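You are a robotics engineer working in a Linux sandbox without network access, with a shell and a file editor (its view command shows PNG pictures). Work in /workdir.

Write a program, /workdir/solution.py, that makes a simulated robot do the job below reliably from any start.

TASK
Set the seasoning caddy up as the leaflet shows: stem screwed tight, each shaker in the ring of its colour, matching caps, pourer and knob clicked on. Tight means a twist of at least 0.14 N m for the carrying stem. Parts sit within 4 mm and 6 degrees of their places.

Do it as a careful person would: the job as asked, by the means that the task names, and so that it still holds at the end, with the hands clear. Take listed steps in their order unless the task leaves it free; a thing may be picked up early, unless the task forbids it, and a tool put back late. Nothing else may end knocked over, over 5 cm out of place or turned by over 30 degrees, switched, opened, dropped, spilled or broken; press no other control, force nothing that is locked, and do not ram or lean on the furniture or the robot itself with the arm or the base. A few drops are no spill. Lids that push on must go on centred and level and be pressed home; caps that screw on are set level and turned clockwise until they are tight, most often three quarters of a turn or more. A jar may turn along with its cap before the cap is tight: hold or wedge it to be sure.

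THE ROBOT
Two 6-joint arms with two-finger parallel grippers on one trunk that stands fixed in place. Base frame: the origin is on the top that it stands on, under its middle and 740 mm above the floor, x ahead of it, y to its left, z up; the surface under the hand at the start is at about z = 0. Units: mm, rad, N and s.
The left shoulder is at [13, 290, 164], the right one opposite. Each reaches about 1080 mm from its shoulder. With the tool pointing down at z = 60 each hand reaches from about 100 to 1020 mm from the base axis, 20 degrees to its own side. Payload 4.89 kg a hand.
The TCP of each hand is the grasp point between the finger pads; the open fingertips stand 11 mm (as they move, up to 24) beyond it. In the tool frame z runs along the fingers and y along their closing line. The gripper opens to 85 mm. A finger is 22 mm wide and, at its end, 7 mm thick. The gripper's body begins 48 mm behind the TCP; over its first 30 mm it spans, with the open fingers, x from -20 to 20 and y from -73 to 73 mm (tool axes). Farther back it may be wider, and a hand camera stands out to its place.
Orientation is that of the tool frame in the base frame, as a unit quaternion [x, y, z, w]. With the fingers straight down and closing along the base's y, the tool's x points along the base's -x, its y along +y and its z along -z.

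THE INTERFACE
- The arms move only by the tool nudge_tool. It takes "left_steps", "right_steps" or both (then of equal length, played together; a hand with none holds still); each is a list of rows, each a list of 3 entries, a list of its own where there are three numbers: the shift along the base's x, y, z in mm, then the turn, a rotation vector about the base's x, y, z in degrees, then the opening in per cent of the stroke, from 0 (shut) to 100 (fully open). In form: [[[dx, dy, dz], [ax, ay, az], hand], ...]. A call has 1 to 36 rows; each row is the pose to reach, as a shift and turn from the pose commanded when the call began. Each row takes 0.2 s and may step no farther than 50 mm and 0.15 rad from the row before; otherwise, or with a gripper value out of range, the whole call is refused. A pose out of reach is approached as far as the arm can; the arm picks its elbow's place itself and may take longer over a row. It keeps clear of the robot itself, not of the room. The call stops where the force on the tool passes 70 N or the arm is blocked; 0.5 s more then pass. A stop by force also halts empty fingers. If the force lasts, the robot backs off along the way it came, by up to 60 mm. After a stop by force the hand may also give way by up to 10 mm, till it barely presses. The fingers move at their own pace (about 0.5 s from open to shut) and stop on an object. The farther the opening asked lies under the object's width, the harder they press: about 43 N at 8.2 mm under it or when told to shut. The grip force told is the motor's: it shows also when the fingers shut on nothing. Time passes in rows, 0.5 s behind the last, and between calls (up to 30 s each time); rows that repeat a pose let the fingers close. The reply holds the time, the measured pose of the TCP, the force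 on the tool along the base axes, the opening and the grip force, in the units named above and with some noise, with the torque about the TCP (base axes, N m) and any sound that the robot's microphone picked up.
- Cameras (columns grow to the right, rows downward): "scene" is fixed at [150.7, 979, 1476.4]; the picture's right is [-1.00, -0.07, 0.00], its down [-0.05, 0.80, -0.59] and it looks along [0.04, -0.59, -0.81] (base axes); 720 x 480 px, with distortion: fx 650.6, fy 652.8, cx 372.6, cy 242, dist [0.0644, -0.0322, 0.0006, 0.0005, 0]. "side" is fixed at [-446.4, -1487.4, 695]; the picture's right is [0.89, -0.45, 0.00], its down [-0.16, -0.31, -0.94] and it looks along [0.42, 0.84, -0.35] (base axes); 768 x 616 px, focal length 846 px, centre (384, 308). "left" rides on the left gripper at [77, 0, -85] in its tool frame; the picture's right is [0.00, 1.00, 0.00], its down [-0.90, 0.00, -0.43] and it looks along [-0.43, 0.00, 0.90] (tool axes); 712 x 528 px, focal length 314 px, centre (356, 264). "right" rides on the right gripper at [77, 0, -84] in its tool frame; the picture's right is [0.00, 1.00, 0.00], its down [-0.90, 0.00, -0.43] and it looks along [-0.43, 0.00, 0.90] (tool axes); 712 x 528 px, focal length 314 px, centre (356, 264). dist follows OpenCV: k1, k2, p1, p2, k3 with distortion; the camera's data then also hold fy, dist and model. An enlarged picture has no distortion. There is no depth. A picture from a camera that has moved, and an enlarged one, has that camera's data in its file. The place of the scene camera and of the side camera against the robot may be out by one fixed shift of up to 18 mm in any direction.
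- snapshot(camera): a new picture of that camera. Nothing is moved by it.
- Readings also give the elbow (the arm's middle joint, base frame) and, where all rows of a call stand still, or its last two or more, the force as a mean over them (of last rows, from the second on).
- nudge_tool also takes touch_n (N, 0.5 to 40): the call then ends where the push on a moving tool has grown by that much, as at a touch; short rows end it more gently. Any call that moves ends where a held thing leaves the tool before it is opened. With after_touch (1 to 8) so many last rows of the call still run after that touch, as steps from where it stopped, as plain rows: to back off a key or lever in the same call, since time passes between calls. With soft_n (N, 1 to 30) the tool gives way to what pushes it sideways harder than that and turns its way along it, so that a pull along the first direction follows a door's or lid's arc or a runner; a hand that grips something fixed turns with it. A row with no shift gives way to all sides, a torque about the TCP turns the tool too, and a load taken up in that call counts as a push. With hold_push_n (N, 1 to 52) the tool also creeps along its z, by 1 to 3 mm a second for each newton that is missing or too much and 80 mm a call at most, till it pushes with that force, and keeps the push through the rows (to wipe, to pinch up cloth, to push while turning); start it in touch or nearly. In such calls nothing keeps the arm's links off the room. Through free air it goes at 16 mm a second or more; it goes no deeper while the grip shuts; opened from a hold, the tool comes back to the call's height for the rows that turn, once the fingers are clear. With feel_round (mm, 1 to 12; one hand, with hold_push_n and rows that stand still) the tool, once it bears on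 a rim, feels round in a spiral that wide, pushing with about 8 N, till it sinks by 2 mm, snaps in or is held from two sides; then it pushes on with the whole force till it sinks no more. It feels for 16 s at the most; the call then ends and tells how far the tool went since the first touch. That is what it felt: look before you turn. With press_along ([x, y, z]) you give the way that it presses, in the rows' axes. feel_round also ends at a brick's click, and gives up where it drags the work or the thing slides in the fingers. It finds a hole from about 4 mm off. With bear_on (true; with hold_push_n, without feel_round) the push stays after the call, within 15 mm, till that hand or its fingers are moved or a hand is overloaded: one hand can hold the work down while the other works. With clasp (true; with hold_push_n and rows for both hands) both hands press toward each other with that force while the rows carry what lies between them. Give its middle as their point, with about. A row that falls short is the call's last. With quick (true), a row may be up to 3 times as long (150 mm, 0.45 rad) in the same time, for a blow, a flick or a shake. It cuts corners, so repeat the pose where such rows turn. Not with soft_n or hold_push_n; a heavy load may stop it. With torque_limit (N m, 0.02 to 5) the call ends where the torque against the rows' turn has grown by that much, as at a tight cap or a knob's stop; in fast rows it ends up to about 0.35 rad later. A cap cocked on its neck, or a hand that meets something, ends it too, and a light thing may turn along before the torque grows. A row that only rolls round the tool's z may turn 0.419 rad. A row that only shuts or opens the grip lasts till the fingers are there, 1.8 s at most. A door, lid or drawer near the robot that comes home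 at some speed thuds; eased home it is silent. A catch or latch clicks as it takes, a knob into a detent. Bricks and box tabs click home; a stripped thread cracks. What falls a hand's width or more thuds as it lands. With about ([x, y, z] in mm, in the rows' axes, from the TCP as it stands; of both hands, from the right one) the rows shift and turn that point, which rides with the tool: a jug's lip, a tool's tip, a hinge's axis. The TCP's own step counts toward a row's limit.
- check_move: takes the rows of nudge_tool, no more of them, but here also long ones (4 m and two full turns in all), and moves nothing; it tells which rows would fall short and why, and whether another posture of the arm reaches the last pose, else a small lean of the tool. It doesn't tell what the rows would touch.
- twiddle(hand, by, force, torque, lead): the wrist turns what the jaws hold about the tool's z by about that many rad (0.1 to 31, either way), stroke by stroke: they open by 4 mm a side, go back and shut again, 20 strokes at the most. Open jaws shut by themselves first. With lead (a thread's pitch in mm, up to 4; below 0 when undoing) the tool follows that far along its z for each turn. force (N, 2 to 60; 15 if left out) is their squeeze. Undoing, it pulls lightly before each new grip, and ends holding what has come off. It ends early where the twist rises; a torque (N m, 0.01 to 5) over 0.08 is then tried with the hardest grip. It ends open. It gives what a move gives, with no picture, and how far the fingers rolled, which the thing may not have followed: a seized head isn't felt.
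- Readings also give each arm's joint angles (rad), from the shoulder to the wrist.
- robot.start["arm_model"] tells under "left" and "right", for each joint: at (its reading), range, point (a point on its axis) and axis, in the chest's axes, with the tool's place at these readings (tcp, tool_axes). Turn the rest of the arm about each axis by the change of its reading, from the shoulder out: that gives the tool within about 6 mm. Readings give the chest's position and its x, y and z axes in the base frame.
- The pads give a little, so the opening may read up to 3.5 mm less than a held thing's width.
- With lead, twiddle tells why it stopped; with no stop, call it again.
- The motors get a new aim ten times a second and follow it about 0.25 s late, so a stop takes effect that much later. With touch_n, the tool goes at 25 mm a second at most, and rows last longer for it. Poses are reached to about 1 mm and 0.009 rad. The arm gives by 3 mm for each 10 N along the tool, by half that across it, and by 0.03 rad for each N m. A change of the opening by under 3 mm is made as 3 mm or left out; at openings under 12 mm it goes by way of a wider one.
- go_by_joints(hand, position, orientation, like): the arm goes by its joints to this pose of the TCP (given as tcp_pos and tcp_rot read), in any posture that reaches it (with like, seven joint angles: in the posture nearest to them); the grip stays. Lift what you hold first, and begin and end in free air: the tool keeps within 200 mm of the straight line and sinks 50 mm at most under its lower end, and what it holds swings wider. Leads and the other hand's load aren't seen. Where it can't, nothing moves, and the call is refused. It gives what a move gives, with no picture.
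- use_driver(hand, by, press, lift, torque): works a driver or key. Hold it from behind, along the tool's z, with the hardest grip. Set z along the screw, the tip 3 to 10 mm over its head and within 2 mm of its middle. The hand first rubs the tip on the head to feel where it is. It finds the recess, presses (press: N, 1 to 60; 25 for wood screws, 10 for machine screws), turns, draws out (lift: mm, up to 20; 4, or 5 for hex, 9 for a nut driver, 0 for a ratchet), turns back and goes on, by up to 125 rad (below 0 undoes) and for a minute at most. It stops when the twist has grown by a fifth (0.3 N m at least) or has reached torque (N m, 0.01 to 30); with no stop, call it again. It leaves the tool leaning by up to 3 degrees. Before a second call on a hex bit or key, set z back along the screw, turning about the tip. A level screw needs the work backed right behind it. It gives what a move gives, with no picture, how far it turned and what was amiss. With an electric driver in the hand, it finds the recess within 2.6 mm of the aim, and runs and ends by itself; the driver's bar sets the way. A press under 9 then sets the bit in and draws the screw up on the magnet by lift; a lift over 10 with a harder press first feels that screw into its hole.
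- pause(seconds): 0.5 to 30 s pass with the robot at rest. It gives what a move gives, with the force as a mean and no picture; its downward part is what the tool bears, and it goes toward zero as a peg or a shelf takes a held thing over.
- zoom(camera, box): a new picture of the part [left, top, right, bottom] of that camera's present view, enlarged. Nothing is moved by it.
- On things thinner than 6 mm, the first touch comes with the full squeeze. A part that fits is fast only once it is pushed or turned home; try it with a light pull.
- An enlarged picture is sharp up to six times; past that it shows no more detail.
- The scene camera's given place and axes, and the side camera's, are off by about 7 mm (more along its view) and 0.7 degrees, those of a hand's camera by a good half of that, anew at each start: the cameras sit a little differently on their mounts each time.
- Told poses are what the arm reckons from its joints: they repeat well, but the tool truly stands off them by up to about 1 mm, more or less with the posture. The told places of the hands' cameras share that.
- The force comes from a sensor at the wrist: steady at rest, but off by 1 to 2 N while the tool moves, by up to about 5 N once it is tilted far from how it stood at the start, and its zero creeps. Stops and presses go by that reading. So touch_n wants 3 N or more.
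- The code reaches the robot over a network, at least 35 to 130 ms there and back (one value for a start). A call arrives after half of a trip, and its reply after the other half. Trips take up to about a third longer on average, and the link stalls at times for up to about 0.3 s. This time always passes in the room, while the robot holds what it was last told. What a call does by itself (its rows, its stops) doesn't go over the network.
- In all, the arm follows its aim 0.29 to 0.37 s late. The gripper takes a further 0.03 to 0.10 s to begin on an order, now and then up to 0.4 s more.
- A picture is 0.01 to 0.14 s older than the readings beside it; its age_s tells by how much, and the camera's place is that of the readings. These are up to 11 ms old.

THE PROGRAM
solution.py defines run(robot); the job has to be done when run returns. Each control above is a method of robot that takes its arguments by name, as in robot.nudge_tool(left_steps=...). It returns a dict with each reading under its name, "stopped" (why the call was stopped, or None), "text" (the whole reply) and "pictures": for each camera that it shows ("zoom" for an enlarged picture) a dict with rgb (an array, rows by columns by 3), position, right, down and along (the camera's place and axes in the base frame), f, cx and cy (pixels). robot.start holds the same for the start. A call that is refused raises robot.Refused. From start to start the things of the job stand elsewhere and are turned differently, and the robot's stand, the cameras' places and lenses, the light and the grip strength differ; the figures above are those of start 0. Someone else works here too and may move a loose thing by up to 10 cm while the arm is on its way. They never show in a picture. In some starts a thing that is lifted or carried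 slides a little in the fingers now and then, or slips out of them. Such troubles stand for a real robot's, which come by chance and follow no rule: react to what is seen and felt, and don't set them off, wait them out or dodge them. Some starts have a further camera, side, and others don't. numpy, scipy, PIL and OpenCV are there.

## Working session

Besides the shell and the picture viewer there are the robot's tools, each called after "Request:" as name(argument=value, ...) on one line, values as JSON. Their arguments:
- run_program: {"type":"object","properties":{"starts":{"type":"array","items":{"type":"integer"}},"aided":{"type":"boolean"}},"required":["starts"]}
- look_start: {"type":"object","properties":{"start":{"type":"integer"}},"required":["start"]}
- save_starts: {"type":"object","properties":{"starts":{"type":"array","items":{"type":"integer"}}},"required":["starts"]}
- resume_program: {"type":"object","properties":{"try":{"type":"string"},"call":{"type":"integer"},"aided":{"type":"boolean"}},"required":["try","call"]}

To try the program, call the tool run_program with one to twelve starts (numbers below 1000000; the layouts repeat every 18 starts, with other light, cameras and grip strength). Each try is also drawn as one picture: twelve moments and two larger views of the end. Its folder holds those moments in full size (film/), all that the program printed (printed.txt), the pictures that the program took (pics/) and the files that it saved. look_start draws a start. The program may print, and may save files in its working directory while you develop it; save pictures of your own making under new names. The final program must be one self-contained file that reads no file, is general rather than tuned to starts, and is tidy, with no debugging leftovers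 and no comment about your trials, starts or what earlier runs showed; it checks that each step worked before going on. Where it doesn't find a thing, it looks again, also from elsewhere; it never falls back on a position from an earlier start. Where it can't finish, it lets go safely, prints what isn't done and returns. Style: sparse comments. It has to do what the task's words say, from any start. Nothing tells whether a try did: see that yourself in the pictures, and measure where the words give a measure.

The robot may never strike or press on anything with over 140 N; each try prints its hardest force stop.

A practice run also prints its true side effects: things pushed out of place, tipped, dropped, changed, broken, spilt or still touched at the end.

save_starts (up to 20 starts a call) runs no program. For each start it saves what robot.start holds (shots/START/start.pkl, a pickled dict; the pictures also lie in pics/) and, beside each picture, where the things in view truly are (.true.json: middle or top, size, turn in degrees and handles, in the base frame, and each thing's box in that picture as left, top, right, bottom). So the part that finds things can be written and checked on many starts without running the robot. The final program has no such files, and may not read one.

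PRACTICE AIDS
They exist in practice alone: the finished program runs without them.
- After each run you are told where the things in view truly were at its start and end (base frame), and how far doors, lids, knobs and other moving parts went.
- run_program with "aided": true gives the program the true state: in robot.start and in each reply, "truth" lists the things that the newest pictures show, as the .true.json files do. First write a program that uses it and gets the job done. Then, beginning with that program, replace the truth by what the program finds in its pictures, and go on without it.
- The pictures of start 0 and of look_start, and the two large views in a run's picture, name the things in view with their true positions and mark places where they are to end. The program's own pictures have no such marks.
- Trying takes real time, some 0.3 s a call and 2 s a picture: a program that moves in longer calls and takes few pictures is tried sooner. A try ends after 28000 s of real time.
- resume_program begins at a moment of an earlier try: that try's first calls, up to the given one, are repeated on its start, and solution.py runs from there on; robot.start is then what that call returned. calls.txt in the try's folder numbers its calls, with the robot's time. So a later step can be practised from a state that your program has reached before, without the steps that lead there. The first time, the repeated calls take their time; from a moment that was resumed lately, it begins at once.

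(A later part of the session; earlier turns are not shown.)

```bash
cd /workdir; cat src/a_head.py src/b_shapes.py
```

```text
"""Sets the seasoning caddy up in the leaflet's order: stem, knob, shakers, caps, cruet, pourer, scoop.

Parts are found by fitting their outlines to hand-camera pictures. A part that lies on its side
is passed to the other hand, which takes it by its top. Units: mm, rad, N.
"""
import itertools
from collections import namedtuple
from functools import cached_property

import cv2
import numpy as np
from scipy.optimize import least_squares
from scipy.spatial import cKDTree
from scipy.spatial.distance import cdist
from scipy.spatial.transform import Rotation

HANDS = ("left", "right")
OTHER = {"left": "right", "right": "left"}
X, Y, Z = np.eye(3)
DOWN = np.diag([-1.0, 1.0, -1.0])
DEG = np.pi / 180
NO_BALLS = np.zeros((0, 4))


class Trouble(Exception):
    """A step did not work and has to be tried again."""


class Pose(namedtuple("Pose", "p R")):
    def __matmul__(self, other):
        return Pose(self.R @ other.p + self.p, self.R @ other.R)

    def inv(self):
        return Pose(-self.R.T @ self.p, self.R.T)

    def apply(self, points):
        return np.asarray(points, float) @ self.R.T + self.p

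    def shifted(self, by):
        return Pose(self.p + by, self.R)

    @property
    def axis(self):
        return self.R[:, 2]


def turn(vector):
    return cv2.Rodrigues(np.asarray(vector, float))[0]


def turn_vector(R):
    return Rotation.from_matrix(R).as_rotvec()


def at(point=(0, 0, 0), yaw=0.0):
    return Pose(np.array(point, float), turn(Z * yaw))


def unit(v):
    return v / np.maximum(np.linalg.norm(v, axis=-1, keepdims=True), 1e-9)


def angle(a, b):
    return np.arctan2(np.linalg.norm(np.cross(a, b)), a @ b)


def swing(a, b):
    """The shortest turn that takes direction a to direction b."""
    return turn(unit(np.cross(a, b)) * angle(a, b))


def row_of(a, b, step):
    a, b = np.array(a, float), np.array(b, float)
    return np.linspace(a, b, int(np.ceil(np.linalg.norm(b - a) / step)) + 1)


def grid(*spans, step):
    lines = [np.linspace(lo, hi, int(np.ceil((hi - lo) / step)) + 1) for lo, hi in spans]
    return np.stack(np.meshgrid(*lines, indexing="ij"), -1).reshape(-1, len(spans))


def between(a, b, share):
    return Pose(a.p + share * (b.p - a.p), turn(share * turn_vector(b.R @ a.R.T)) @ a.R)


def balls(points, radius):
    points = np.atleast_2d(np.array(points, float))
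    return np.c_[points, np.full(len(points), radius)]


def moved(pose, some):
    return np.c_[pose.apply(some[:, :3]), some[:, 3]]


def gap(a, b):
    return (cdist(a[:, :3], b[:, :3]) - a[:, 3:] - b[:, 3]).min()


# ---------------------------------------------------------------- shapes

def circle(radius, z, centre=(0, 0), step=2.5):
    """Rows of point and tangent round a level circle."""
    a = np.linspace(0, 2 * np.pi, max(8, int(2 * np.pi * radius / step)), endpoint=False)
    cos, sin = np.cos(a), np.sin(a)
    return np.c_[centre[0] + radius * cos, centre[1] + radius * sin, z + 0 * a, -sin, cos, 0 * a]


def stroke(a, b, step=2.5):
    """Rows of point and tangent along a straight edge."""
    points = row_of(a, b, step)
    return np.c_[(points[1:] + points[:-1]) / 2, np.tile(unit(points[-1] - points[0]), (len(points) - 1, 1))]


class Lathe:
    """A solid of revolution about an upright axis, given by corners (height, radius)."""

    def __init__(self, *corners, centre=(0, 0)):
        self.corners, self.centre = np.array(corners, float), np.array([*centre, 0.0])
        self.heights = self.corners[:, 0] + 1e-4 * np.arange(len(corners))
        self.edges = np.vstack([circle(r, z, centre) for z, r in corners])
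        slopes = [(a, b) for a, b in zip(self.corners, self.corners[1:]) if b[0] - a[0] > 2.5]
        self.flanks = np.vstack([stroke([a[1], 0, a[0]], [b[1], 0, b[0]]) for a, b in slopes])

    def radius(self, z):
        return np.interp(z, self.heights, self.corners[:, 1], left=0, right=0)

    def contains(self, points):
        x, y, z = np.moveaxis(points - self.centre, -1, 0)
        return x * x + y * y < np.maximum(self.radius(z) - 0.15, 0) ** 2

    def outline(self, eye):
        x, y, z = eye - self.centre
        r, _, height, dr, _, dz = self.flanks.T
        cos = np.tile((r + dr / dz * (z - height)) / max(np.hypot(x, y), 1e-6), 2)
        a = np.arctan2(y, x) + np.repeat([1, -1], len(r)) * np.arccos(np.clip(cos, -1, 1))
        r, _, height, dr, _, dz = np.tile(self.flanks, (2, 1)).T
        rims = np.c_[self.centre + np.c_[r * np.cos(a), r * np.sin(a), height], dr * np.cos(a), dr * np.sin(a), dz]
        return np.vstack([self.edges, rims[np.abs(cos) < 1]])

    def skin(self, step):
        """Rows of point and outward normal."""
        path = [(self.corners[0, 0], 0), *self.corners, (self.corners[-1, 0], 0)]
        rows = []
        for a, b in zip(path, path[1:]):
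            for r, _, z, dr, _, dz in stroke([a[1], 0, a[0]], [b[1], 0, b[0]], step):
                ring = circle(r, z, self.centre, step)
                rows.append(np.c_[ring[:, :3], dz * ring[:, 4], -dz * ring[:, 3], np.full(len(ring), -dr)])
        return np.vstack(rows)

    def filling(self):
        low, high = self.corners[[0, -1], 0]
        rows = []
        for z in row_of([low + 4], [high - 4], 6)[:, 0]:
            r = self.radius(z)
            size = min(r, z - low, high - z)
            middle = circle(r - size, z, self.centre, 1.5 * size)[:, :3] if r > size else self.centre + z * Z
            rows.append(balls(middle, size))
        return np.vstack(rows)


class Slab:
    """A box between two corners."""

    def __init__(self, low, high):
        self.low, self.high = np.array(low, float), np.array(high, float)
        corners = np.array(list(itertools.product(*zip(low, high))), float)
        step = max(2.5, np.max(self.high - self.low) / 50)
        self.edges = np.vstack([stroke(a, b, step) for a, b in itertools.combinations(corners, 2)
                                if np.count_nonzero(a - b) == 1])

    def contains(self, points):
        return np.all((points > self.low + 0.02) & (points < self.high - 0.02), -1)

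    def outline(self, eye):
        return self.edges

    def skin(self, step):
        rows = []
        for axis, (side, sign) in itertools.product(range(3), ((self.low, -1), (self.high, 1))):
            spans = [(side[i], side[i]) if i == axis else (self.low[i], self.high[i]) for i in range(3)]
            points = grid(*spans, step=step)
            rows.append(np.c_[points, np.tile(sign * np.eye(3)[axis], (len(points), 1))])
        return np.vstack(rows)

    def filling(self):
        size = max(np.min(self.high - self.low) / 2, np.max(self.high - self.low) / 40)
        inset = np.minimum(size, (self.high - self.low) / 2)
        return balls(grid(*zip(self.low + inset, self.high - inset), step=1.4 * size), size)


class Shape:
    """Solids, edges drawn on them, and `paint`: (colour, lowest z, highest z) or (colour, rows of skin)."""

    def __init__(self, *solids, marks=(), paint=()):
        self.solids = solids
        self.marks = np.vstack([np.zeros((0, 6)), *marks])
        self.skin = np.vstack([solid.skin(4.0) for solid in solids])
        low, high = self.skin[:, :3].min(0), self.skin[:, :3].max(0)
        self.middle, self.size, self.top = (low + high) / 2, np.max(high - low), high[2]
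        self.round = len(solids) == 1 and isinstance(solids[0], Lathe)
        self.paint = []
        for colour, *where in paint:
            z = self.skin[:, 2]
            rows = where[0] if len(where) == 1 else self.skin[(z >= where[0]) & (z <= where[1])]
            self.paint.append((colour, rows[np.random.default_rng(0).permutation(len(rows))[:160]]))
        painted = np.vstack([rows[:, :3] for _, rows in self.paint])
        self.anchor, self.spread = painted.mean(0), np.sqrt(painted.var(0).sum())
        self.grain = 1.5 if self.size < 200 else 4.0
        if self.round:
            self.anchor[:2] = 0

    @cached_property
    def balls(self):
        return np.vstack([solid.filling() for solid in self.solids])

    def in_sight(self, rows, eye):
        rays = rows[:, None, :3] + np.geomspace(1.0, 100, 12)[:, None] * unit(eye - rows[:, :3])[:, None]
        return rows[~np.any([solid.contains(rays).any(1) for solid in self.solids], 0)]

    def outline(self, eye):
        """Rows of point and tangent along the edges that show from `eye`."""
        return self.in_sight(np.vstack([self.marks] + [solid.outline(eye) for solid in self.solids]), eye)

    def patches(self, eye):
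        """For each painted colour, the points that face `eye`."""
        return [(colour, rows[(unit(eye - rows[:, :3]) * rows[:, 3:]).sum(1) > 0.3, :3]) for colour, rows in self.paint]


def level(points):
    """Rows of skin that face up."""
    return np.c_[points[:, :3], np.tile(Z, (len(points), 1))]


DECK, FLOOR = 30.0, 12.0
RINGS = {"red": (-116, 40), "black": (-48, 40), "yellow": (-116, -28), "blue": (-48, -28)}
STUD, CRUET_WELL, CUP_WELL, FOOT_WELL = (12, 20), (98, 30), (40, -42), (118, -42)

BLOCK = Shape(Slab((-150, -75, 0), (150, 75, DECK)), Lathe((32, 3), (43, 3), (44, 2), centre=STUD),
              marks=[circle(28.9, DECK, ring, 4) for ring in RINGS.values()]
              + [circle(26.05, DECK, CRUET_WELL, 4), circle(17.15, DECK, CUP_WELL, 4),
                 circle(7.13, DECK, FOOT_WELL), circle(9, 32, STUD)],
              paint=[(colour, level(circle(26.5, DECK, ring))) for colour, ring in RINGS.items()])
STEM = Shape(Lathe((0, 8), (87, 8), (87, 12.3), (111.5, 12.3), (112, 5), (122.5, 5), (124, 3.5)),
             paint=[("metal", 0, 124)])
KNOB = Shape(Lathe((0, 12), (12, 12), (19, 19), (28, 19), (34, 12)), paint=[("brown", 0, 34)])
CRUET = Shape(Lathe((0, 23), (2, 25), (72, 25), (82, 21.5), (91, 12), (110, 12)), marks=[circle(8.3, 110)],
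              paint=[("green", 0, 110)])
POURER = Shape(Lathe((0, 4.4), (4, 6.3), (16, 6.3), (16, 10.5), (27.5, 10.5), (28, 4.6), (54, 2)),
               paint=[("black", 1, 15), ("metal", 17, 54)])
SCOOP = Shape(Lathe((0.5, 15.5), (1.5, 16), (31.5, 16)), Slab((15, -5.9, 22.3), (85.8, 5.9, 31.5)),
              Lathe((0.5, 5.5), (22, 5.5), centre=(78, 0)), marks=[circle(13, 32)], paint=[("metal", 0, 32)])
LEAFLET = Shape(Slab((-210, 0, 0), (210, 297, 2)), paint=[("white", 1.5, 2)])
BOARD = Shape(Slab((-120, -120, 0), (120, 120, 8)), paint=[("white", 7.5, 8)])
PEG_BOARD = Shape(Slab((-125, -120, 0), (125, 120, 8)), Lathe((8, 2.5), (18, 2.5), centre=(-80, 70)),
                  Lathe((8, 4.5), (18, 4.5), centre=(0, 70)), Lathe((8, 10), (26, 10), centre=(80, 70)),
                  marks=[circle(6.5, 26, (80, 70))], paint=[("white", 7.5, 8)])


def cap_shape(colour):
    return Shape(Lathe((0, 22), (14.5, 22), (16, 20.5)), paint=[(colour, 0, 16)])


def shaker_shape(colour):
    return Shape(Lathe((0, 20), (2, 22), (58, 22), (62, 18), (72, 18), (74, 16)),
                 marks=[circle(22, 28.4), circle(22, 50.4)], paint=[(colour, 30, 49), ("white", 63, 74)])
```

```bash
cd /workdir; cat src/c_view.py src/c_w_fit.py src/d_arm.py
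```

```text
# ---------------------------------------------------------------- pictures

HUES = {"red": (2, 13), "brown": (24, 10), "yellow": (52, 14), "green": (70, 13), "blue": (222, 16)}
COLOURS = [*HUES, "black", "white", "metal"]
BINS = 8


def ramp(value, zero, one):
    return np.clip((value - zero) / (one - zero), 0, 1)


def colour_shares(rgb, table):
    """How far each pixel is of each of COLOURS; `table` is the table's brightness."""
    hue, saturation, value = cv2.split(cv2.cvtColor(rgb, cv2.COLOR_RGB2HSV))
    vivid = ramp(saturation, 0.15, 0.33) * ramp(value / table, 0.15, 0.35)
    shares = [vivid * np.exp(-(((hue - middle + 180) % 360 - 180) / width) ** 4) for middle, width in HUES.values()]
    plain = 1 - ramp(saturation * value / np.maximum(value, table), 0.15, 0.3)
    return shares + [plain * ramp(value / table, 1.15, 0.55), plain * ramp(value / table, 0.9, 1.4), plain]


def edge_shares(rgb):
    """How clearly an edge of each of BINS directions passes near each pixel."""
    dx, dy = (cv2.Sobel(rgb, cv2.CV_32F, *order, scale=1 / 8) for order in ((1, 0), (0, 1)))
    xx, yy, xy = ((a * b).sum(2) for a, b in ((dx, dx), (dy, dy), (dx, dy)))
    near = cv2.getStructuringElement(cv2.MORPH_ELLIPSE, (5, 5))
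    shares = []
    for a in np.arange(BINS) * 2 * np.pi / BINS:
        aligned = np.maximum((yy - xx) * float(np.cos(a)) - 2 * xy * float(np.sin(a)), 0) / (xx + yy + 16)
        shares.append(cv2.GaussianBlur(cv2.dilate(aligned ** 2, near), (0, 0), 1.5))
    return np.maximum(shares - 0.6 * np.roll(shares, BINS // 2, 0), 0)


def camera_pose(picture):
    axes = np.array([picture["right"], picture["down"], picture["along"]], float).T
    return Pose(np.array(picture["position"], float), Rotation.from_matrix(axes).as_matrix())


def screened(eye, points, screens):
    """Which points are hidden from `eye` by some balls."""
    rays, centres = (points - eye).astype(np.float32), (screens[:, :3] - eye).astype(np.float32)
    far = np.linalg.norm(rays, axis=1, keepdims=True)
    along = rays / far @ centres.T
    inside = along ** 2 - (centres ** 2).sum(1) + screens[:, 3].astype(np.float32) ** 2
    return ((inside > 0) & (along > 0) & (along < far)).any(1)


class Lens:
    """A hand camera: its mount, the error of that mount and its colour cast."""

    def __init__(self, picture, tool):
        self.mount = tool.inv() @ camera_pose(picture)
        self.f, self.centre = picture["f"], np.array([picture["cx"], picture["cy"]])
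        self.size = np.array(picture["rgb"].shape[1::-1], float)
        self.error = at()
        self.gain = np.ones(3, np.float32)

    def box(self, tool, point, size):
        local = (tool @ self.mount @ self.error).inv().apply(point)
        depth = max(local[2], 1)
        half = np.clip(size * self.f / depth / self.size[1], 1 / 6, 0.95) * self.size / 2
        middle = np.clip(self.centre + self.f * local[:2] / depth, half, self.size - half)
        return np.r_[middle - half, middle + half]


class View:
    """One picture; `blind` are the robot's balls and `depth` is the distance to what it looks at."""

    def __init__(self, picture, lens, blind, depth):
        self.told, self.lens, self.f = camera_pose(picture), lens, picture["f"]
        self.centre = np.array([picture["cx"], picture["cy"]]) - 0.5
        self.image = cv2.GaussianBlur(np.asarray(picture["rgb"], np.uint8), (0, 0), 0.8)
        self.size = np.array(self.image.shape[1::-1])
        self.depth, self.blind, self.cache = depth, self.within(blind), {}
        self.open = np.ones(self.size[::-1] // 6, np.uint8)
        self.hide(blind)

    @property
    def pose(self):
        return self.told @ self.lens.error

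    def rays(self, pixels):
        return np.c_[(pixels - self.centre) / self.f, np.ones(len(pixels))] @ self.pose.R.T

    def pixels(self, points):
        local = self.pose.inv().apply(points)
        return self.centre + self.f * local[..., :2] / np.maximum(local[..., 2:], 1e-3)

    def within(self, some):
        corners = self.rays(np.array([[0, 0], [1, 0], [1, 1], [0, 1]]) * self.size)
        inward = unit(np.cross(corners, np.roll(corners, -1, 0)))
        return some[((some[:, :3] - self.pose.p) @ inward.T).min(1) > -some[:, 3] - 10]

    def hide(self, some):
        """Leaves what lies behind these balls out of all later searches."""
        rows, columns = np.nonzero(self.open)
        pixels = (np.c_[columns, rows] + 0.5) * self.size / self.open.shape[::-1]
        for batch in np.array_split(self.within(some), len(some) // 200 + 1):
            gone = screened(self.pose.p, self.pose.p + 1e4 * self.rays(pixels), batch)
            self.open[rows[gone], columns[gone]] = 0
        for maps in self.cache.values():
            maps *= self.mask(maps.shape[:0:-1])

    def mask(self, size):
        return np.pad(cv2.resize(self.open, size, interpolation=cv2.INTER_NEAREST_EXACT)[1:-1, 1:-1], 1)

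    def maps(self, grain):
        """Edge and colour shares as 1 to 255 in cells `grain` mm wide; 0 where nothing can be seen."""
        if grain not in self.cache:
            size = np.round(self.size / max(2.0, grain * self.f / self.depth)).astype(int)
            fine = cv2.resize(self.image, 2 * size, interpolation=cv2.INTER_AREA) * self.lens.gain
            coarse, mask = cv2.resize(fine, size, interpolation=cv2.INTER_AREA), self.mask(size)
            table = np.percentile(coarse.max(2)[mask >= mask.max()], 30) + 1
            shares = [cv2.resize(share, size, interpolation=cv2.INTER_AREA) for share in edge_shares(fine)]
            shares += [cv2.blur(share, (3, 3)) for share in colour_shares(coarse, table)]
            self.cache[grain] = (1 + 254 * np.clip(shares, 0, 1)).astype(np.uint8) * mask
        return self.cache[grain]

    def lookup(self, grain, channels, points, shifts):
        """The maps' values at each point under each shift."""
        maps = self.maps(grain)
        scale = maps.shape[:0:-1] / self.size
        K = np.c_[np.diag(self.f * scale), (self.centre + 0.5) * scale]
        K = np.vstack([K, Z]) @ self.pose.R.T
        u, v, w = (K @ shifts.T).astype(np.float32)[..., None] + (K @ (points - self.pose.p).T).astype(np.float32)[:, None]
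        w = np.maximum(w, 1e-3)
        u, v = (np.clip(c / w, 0, n - 1).astype(np.int32) for c, n in ((u, maps.shape[2]), (v, maps.shape[1])))
        return maps.take((np.int32(channels) * maps.shape[1] + v) * maps.shape[2] + u)

    def frames(self, points, margin=4):
        pixels = self.pixels(points)
        return np.all((pixels > margin) & (pixels < self.size - 1 - margin), -1)

    def sees(self, points, screens=NO_BALLS):
        seen = self.frames(points)
        seen[seen] = ~screened(self.pose.p, points[seen], np.vstack([self.blind, self.within(screens)]))
        return seen

    def sample(self, pixels):
        pixels = np.asarray(pixels, np.float32)
        return cv2.remap(self.image, pixels[..., 0], pixels[..., 1], cv2.INTER_LINEAR,
                         borderMode=cv2.BORDER_REPLICATE).astype(np.float32)

    def edges(self, points, tangents, reach):
        """Finds an edge within `reach` mm of each point. Gives the direction and distance to it,
        the mm that a pixel spans there, how clear an edge it is (0 to 1) and its heading in the picture."""
        normals = unit(np.cross(points - self.pose.p, tangents))
        pixels, ahead, beside = self.pixels(points + 0.1 * np.array([0 * points, tangents, normals]))
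        along = unit(ahead - pixels)
        across = along[:, ::-1] * [1, -1]
        span = 0.1 / ((beside - pixels) * across).sum(1)
        reach = max(reach / np.median(np.abs(span)), 1.5)
        steps = np.arange(-int(reach) - 3, int(reach) + 4)
        lines = pixels[:, None] + steps[:, None] * across[:, None]
        before, middle, after = (self.sample(lines + k * along[:, None]) for k in (-1.5, 0, 1.5))
        strip = (before + middle + after) / 3
        slope = np.linalg.norm(strip[:, 2:] - strip[:, :-2], axis=2) / 2
        skew = np.linalg.norm(after - before, axis=2)[:, 2:-2] / 3
        a, b, c = slope[:, :-2], slope[:, 1:-1], slope[:, 2:]
        clear = ((b >= a) & (b > c)) * b ** 2 / (b ** 2 + 4 * skew ** 2 + 9)
        offsets = steps[2:-2] + 0.5 * (a - c) / np.minimum(a - 2 * b + c, -1e-3)
        best = (clear * b ** 0.25 * np.exp(-(steps[2:-2] / reach) ** 2)).argmax(1)
        pick = np.arange(len(points)), best
        return normals, offsets[pick] * span, np.abs(span), clear[pick], np.arctan2(along[:, 1], along[:, 0])


# ---------------------------------------------------------------- fitting shapes to pictures

TABLE = (-40, 720), (-660, 660)
FREE = np.array([8, 8, 8, 0.2, 0.2, 0.2])
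RESTING = np.array([8, 8, 1.5, 0.06, 0.06, 0.2])
FLAT = np.array([8, 8, 0.01, 1e-4, 1e-4, 0.2])
PINCHED = np.array([4, 0.5, 4, 0.01, 0.12, 0.05])


def bare_table(places):
    return np.zeros(len(places))


class Match:
    """A shape that is looked for in some views. `screens` may hide it; nothing shows below `floor`."""

    def __init__(self, shape, views, screens=NO_BALLS, floor=-np.inf):
        self.shape, self.views, self.screens, self.floor = shape, views, screens, floor

    def outlines(self, pose):
        for view in self.views:
            rows = self.shape.outline(pose.inv().apply(view.pose.p))
            points, tangents = pose.apply(rows[:, :3]), rows[:, 3:] @ pose.R.T
            seen = view.sees(points, self.screens) & (points[:, 2] > self.floor)
            if seen.sum() > 5:
                yield view, points[seen], tangents[seen]

    def refine(self, pose, reaches=(4, 3, 2, 1.5, 1, 0.7), slack=FREE, axes=np.eye(3)):
        """Draws the outline onto the edges. `slack` is how freely it shifts along and turns about `axes`."""
        travelled = np.zeros(6)
        for reach in reaches:
            found = [(points, *view.edges(points, tangents, reach)) for view, points, tangents in self.outlines(pose)]
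            if not found:
                break
            points, normals, misses, spans, clear, _ = map(np.concatenate, zip(*found))
            middle = pose.apply(self.shape.middle)
            J = np.c_[normals @ axes, np.cross(points - middle, normals) @ axes]
            noise = np.hypot(reach / 4, 0.5 * spans)
            step = np.zeros(6)
            for widen in (2, 1, 1):
                weights = clear / (widen ** 2 * noise ** 2 + (misses - J @ step) ** 2) / 4
                step = np.linalg.solve(J.T * weights @ J + np.diag(slack ** -2.0),
                                       J.T * weights @ misses - travelled * slack ** -2.0)
            travelled += step
            R = turn(axes @ step[3:])
            pose = Pose(middle + axes @ step[:3] + R @ (pose.p - middle), R @ pose.R)
        return pose

    def support(self, pose):
        """The share of the outline that lies on clear edges, in which each direction counts alike."""
        hits, counts = np.zeros(4), np.full(4, 8.0)
        for view, points, tangents in self.outlines(pose):
            _, misses, spans, clear, heading = view.edges(points, tangents, 1.0)
            sector = np.round((heading - np.angle(np.exp(2j * heading).sum()) / 2) * 4 / np.pi).astype(int) % 4
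            hits += np.bincount(sector, clear * np.exp(-(misses / np.hypot(0.7, spans)) ** 2), 4)
            counts += np.bincount(sector, None, 4)
        return np.average(np.sqrt(hits / counts), weights=np.sqrt(counts)) ** 2

    def colouring(self, pose):
        """How well the least fitting colour agrees."""
        shares = {colour: [[0.1] * 6] for colour, _ in self.shape.paint}
        for view in self.views:
            for colour, points in self.shape.patches(pose.inv().apply(view.pose.p)):
                points = pose.apply(points)
                points = points[view.sees(points, self.screens) & (points[:, 2] > self.floor)]
                values = view.lookup(1.5, BINS + COLOURS.index(colour), points, np.zeros((1, 3)))
                shares[colour].append(values[values > 0] / 255)
        return min(np.concatenate(values).mean() for values in shares.values())

    def quality(self, pose):
        return self.support(pose) * (0.2 + 0.8 * ramp(self.colouring(pose), 0.05, 0.4))

    def sweep(self, views, pose, shifts):
        """Rough scores of a pose under each of many shifts."""
        sums, counts = np.zeros((2, 1 + len(self.shape.paint), len(shifts)))
        site = pose.shifted(shifts.mean(0))
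        for view in views:
            eye = site.inv().apply(view.pose.p)
            rows = self.shape.outline(eye)
            rows = rows[site.apply(rows[:, :3])[:, 2] > self.floor]
            rows = rows[(np.arange(60) * 0.618 % 1 * len(rows)).astype(int)]
            du, dv = (view.pixels(site.apply(rows[:, :3] + rows[:, 3:])) - view.pixels(site.apply(rows[:, :3]))).T
            groups = [(np.round(np.arctan2(dv, du) / np.pi * BINS) % BINS, rows[:, :3])]
            groups += [(BINS + COLOURS.index(colour), points[:10]) for colour, points in self.shape.patches(eye)]
            for i, (channels, points) in enumerate(groups):
                values = view.lookup(self.shape.grain, channels, pose.apply(points), shifts)
                sums[i] += values.sum(1) / 255
                counts[i] += np.count_nonzero(values, 1)
        return sums[0] / (counts[0] + 25) * (0.4 + ((sums[1:] + 0.6) / (counts[1:] + 2)).mean(0))

    def best(self, trials, slack=FREE, axes=np.eye(3), keep=5):
        """The best fit and its quality, from trials: lists of (pose, shifts) that lie close together."""
        rough = []
        for trial in trials:
            pose, shifts = trial[0]
            site = pose.apply(self.shape.middle) + shifts.mean(0)
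            views = [view for view in self.views if len(view.within(balls(site, self.shape.size / 3)))]
            scored = []
            for pose, shifts in trial:
                scores = self.sweep(views, pose, shifts)
                scored.append((scores.max(), pose.shifted(shifts[scores.argmax()]), views))
            rough += sorted(scored, key=lambda entry: -entry[0])[:max(3, keep // len(trials))]
        fits = [(0.0, None)]
        for _, pose, views in sorted(rough, key=lambda entry: -entry[0])[:keep]:
            near = Match(self.shape, views, self.screens, self.floor)
            pose = near.refine(pose, np.geomspace(2.5 * self.shape.grain, 0.8, 7), slack, axes)
            fits.append((near.quality(pose), pose))
        return max(fits, key=lambda fit: fit[0])

    def sites(self, height, ground):
        """Places on the table with the shape's colours and a closed outline, the likeliest first."""
        places = grid(*TABLE, step=5)
        size = len(np.unique(places[:, 0])), -1
        points = np.c_[places, ground(places) + height]
        colours = [BINS + COLOURS.index(colour) for colour, _ in self.shape.paint]
        total = seen = 0
        for view in self.views:
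            values = view.lookup(1.5, np.r_[:BINS, colours][:, None], points, np.zeros((1, 3))) / np.float32(255)
            sharp = np.dstack([value.reshape(size) for value in (*values, np.sign(values[0]))])
            soft = cv2.GaussianBlur(sharp, (0, 0), self.shape.spread / 7)
            closed = np.exp(np.log(soft[..., :BINS] + 1e-4).mean(2, keepdims=True))
            total, seen = total + np.dstack([closed, soft[..., BINS:-1]]), seen + soft[..., -1:]
        score = (total / (seen + 0.5)).prod(2)
        peaks = np.flatnonzero((score == cv2.dilate(score, np.ones((9, 9)))) & (score > 0.02 * score.max()))
        return places[peaks[np.argsort(-score.ravel()[peaks])]]

    def resting(self, tilt, ground, sites=slice(5), yaws=(-np.pi, np.pi)):
        """Trials of the shape as it rests at `tilt` in any heading, round given sites or a slice of the likeliest."""
        shape, step = self.shape, 2 * self.shape.grain
        R = turn(X * tilt)
        rest = Pose(-R @ shape.anchor * [1, 1, 0] - (shape.skin[:, :3] @ R[2]).min() * Z, R)
        count = 1 if shape.round and abs(np.sin(tilt)) < 0.01 else int(np.ptp(yaws) * shape.size / 4 / step) + 1
        poses = [at(yaw=yaw) @ rest for yaw in np.linspace(*yaws, count, endpoint=False)]
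        if isinstance(sites, slice):
            sites = self.sites(rest.apply(shape.anchor)[2], ground)[sites]
        radius = 13 + 0.8 * shape.spread
        disc = grid((-radius, radius), (-radius, radius), step=step)
        disc = disc[np.hypot(*disc.T) <= radius]
        return [[(pose, shifts) for pose in poses]
                for shifts in (np.c_[site + disc, ground(site + disc)] for site in sites)]

    def around(self, pose, spans, turns=(0 * Z,), axes=np.eye(3)):
        """A trial near a known pose: shifted by up to `spans` along `axes`, and turned by each of `turns`."""
        shifts = grid(*((-span, span) for span in spans), step=2 * self.shape.grain) @ axes.T
        middle = pose.apply(self.shape.middle)
        return [[(Pose(middle + R @ (pose.p - middle), R @ pose.R), shifts) for R in (turn(axes @ t) for t in turns)]]


def calibrate(lens, views, block):
    """Finds the error of a camera's mount from its views of the block. Gives the block's pose and the views that agree."""
    sightings = []
    for view in views:
        match = Match(BLOCK, [view])
        _, pose = match.best(match.around(block, (24, 24, 0), np.outer([-3, 0, 3], Z * DEG)), FLAT, keep=2)
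        pose = match.refine(pose or block, (4, 3, 2, 1.5, 1, 0.7))
        if match.support(pose) > 0.55:
            points = next(match.outlines(pose))[1][::6]
            sightings.append((view, pose.inv().apply(points), view.pixels(points)))

    def apply(x):
        lens.error = Pose(x[:3], turn(x[3:6] / 300))
        return Pose(block.p + [x[6], x[7], 0], turn(Z * x[8] / 100) @ block.R)

    def misses(x):
        pose = apply(x)
        return [(view.pixels(pose.apply(points)) - pixels).ravel() * view.depth / view.f
                for view, points, pixels in sightings]

    fit = least_squares(lambda x: np.concatenate(misses(x) + [0.1 * x]), np.zeros(9), loss="soft_l1", f_scale=0.5)
    return apply(fit.x), [view for (view, *_), miss in zip(sightings, misses(fit.x)) if np.abs(miss).mean() < 0.6]


# ---------------------------------------------------------------- the robot's shape

STROKE = 85.0
UPPER_ARM, FOREARM, WRIST, TOOL, SIDESTEP = 425.0, 392.0, 100.0, 242.0, 134.0


def tip(opening):
    """How far the fingertips stand beyond the TCP; they swing on links."""
    return np.sqrt(57.0 ** 2 - (opening / 2 - 5) ** 2) - 32.3


def gripper_balls(opening):
    """The gripper in the tool frame, as rows of centre and radius."""
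    y, z = opening / 2, tip(opening)
    knuckle = np.array([0, y + 7.7, z - 45.6])
    joint = np.array([0, 56 + 7 * min(1, opening / 45), -64 - 0.28 * opening])
    finger = [balls(grid((-7.5, 7.5), (y + 3.5, y + 3.5), (z - 34, z - 3.5), step=5.1), 3.7),
              balls(grid((-4, 4), (y + 10, y + 10), (z - 40, z - 10), step=8), 4.2)]
    for x in (-8, 8):
        outer = knuckle + [x, 17.5, -6]
        finger += [balls(row_of(outer, joint + x * X, 10), 7.5), balls(knuckle + [x, 8, -2], 7.5),
                   balls(row_of(knuckle + x * X, [1.6 * x, 12.7, -78], 12), 7.5)]
    finger = np.vstack(finger + [balls([0, 45, -80], 14)])
    body = [balls(grid((0, 0), (-12, 12), (-64, -64), step=12), 17),
            balls(grid((0, 0), (-24, 24), (-84, -84), step=24), 21),
            balls(grid((-18, 18), (-18, 18), (-113, -113), step=18), 16),
            balls([[0, 0, -132], [0, 0, -155]], 41), balls([[81, 0, -99]], 22), balls([[53, 0, -116]], 13),
            balls([[-42, 0, -92], [-42, 0, -112]], 19)]
    return np.vstack([finger, finger * [1, -1, 1, 1]] + body)


MAST = np.vstack([balls(grid((-20, 15), (-18, 18), (20, 60), step=20), 32),
                  balls(grid((-100, 45), (-10, 10), (108, 108), step=20), 26),
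                  balls(row_of((-10, 0, 110), (-170, 0, 790), 30), 35), balls((-140, 0, 910), 110)])


class Arm:
    """Kinematics of one arm in its elbow-up posture; the left arm mirrors the right one."""

    def __init__(self, start, hand):
        model = start["arm_model"][hand]
        self.mirror = np.array([1.0, -1.0 if hand == "left" else 1.0, 1.0])
        self.origin = np.array(start["chest position"]) + model["point"][0]
        self.limits = np.delete(np.array(model["range"]), 2, 0) + [0.04, -0.04]
        self.limits[4] = 0.3, np.pi - 0.3
        foot = self.origin * [1, 1, 0]
        self.column = np.vstack([balls(foot, 78), balls(row_of(foot + 45 * Z, foot + 185 * Z, 28), 63)])

    def frames(self, q):
        heading = turn(Z * q[0])
        ahead, side = heading[:, 0], heading[:, 1]
        elbow = UPPER_ARM * (np.sin(q[1]) * ahead + np.cos(q[1]) * Z)
        wrist = elbow + FOREARM * (np.sin(q[1] + q[2]) * ahead + np.cos(q[1] + q[2]) * Z)
        pitched = heading @ turn(Y * (q[1] + q[2] - q[3]))
        R = pitched @ turn(X * (np.pi / 2 - q[4])) @ DOWN @ turn(Z * q[5])
        return side, elbow, wrist, pitched[:, 0], R

    def pose(self, q):
        side, _, wrist, link, R = self.frames(q)
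        p = wrist + SIDESTEP * side + WRIST * link + TOOL * R[:, 2]
        return Pose(self.origin + p * self.mirror, R * np.outer(self.mirror, self.mirror))

    def joints(self, pose, strict=True):
        """Joint angles for a tool pose, or None where it is out of reach."""
        R = pose.R * np.outer(self.mirror, self.mirror)
        w = (pose.p - self.origin) * self.mirror - TOOL * R[:, 2]
        out = np.hypot(w[0], w[1])
        if out < SIDESTEP + (12 if strict else 0):
            return None
        pan = np.arctan2(w[1], w[0]) - np.arcsin(SIDESTEP / out)
        R = turn(-Z * pan) @ R
        lean, pitch = np.arcsin(np.clip(-R[1, 2], -1, 1)), np.arctan2(-R[0, 2], -R[2, 2])
        spin = (turn(Y * pitch) @ turn(-X * lean) @ DOWN).T @ R
        x, z = np.sqrt(out ** 2 - SIDESTEP ** 2) - WRIST * np.cos(pitch), w[2] + WRIST * np.sin(pitch)
        bend = (x * x + z * z - UPPER_ARM ** 2 - FOREARM ** 2) / (2 * UPPER_ARM * FOREARM)
        if strict and abs(bend) > 0.96:
            return None
        bend = np.arccos(np.clip(bend, -1, 1))
        lift = np.arctan2(x, z) - np.arctan2(FOREARM * np.sin(bend), UPPER_ARM + FOREARM * np.cos(bend))
        q = np.array([pan, lift, bend, lift + bend - pitch, lean + np.pi / 2, np.arctan2(spin[1, 0], spin[0, 0])])
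        inside = np.all((q >= self.limits[:, 0]) & (q <= self.limits[:, 1]))
        return q if inside or not strict else None

    def links(self, q):
        """Balls round the upper arm, the forearm and the wrist."""
        side, elbow, wrist, link, R = self.frames(q)
        centre = wrist + SIDESTEP * side + WRIST * link

        def chain(a, b, count, radius):
            return balls(self.origin + np.linspace(a, b, count) * self.mirror, radius)

        upper = [chain(60 * side, 150 * side, 4, 63), chain(138 * side, 138 * side + 0.2 * elbow, 3, 63),
                 chain(138 * side + 0.28 * elbow, 138 * side + 0.8 * elbow, 8, 48),
                 chain(elbow, elbow + 150 * side, 5, 64)]
        fore = [chain(elbow + 7 * side, wrist + 7 * side, 13, 44)]
        hand = [chain(wrist - 12 * side, wrist + SIDESTEP * side, 6, 43),
                chain(centre - 122 * link, centre, 5, 43),
                chain(centre - 22 * R[:, 2], centre + 62 * R[:, 2], 4, 42)]
        return np.vstack(upper), np.vstack(fore), np.vstack(hand)
```

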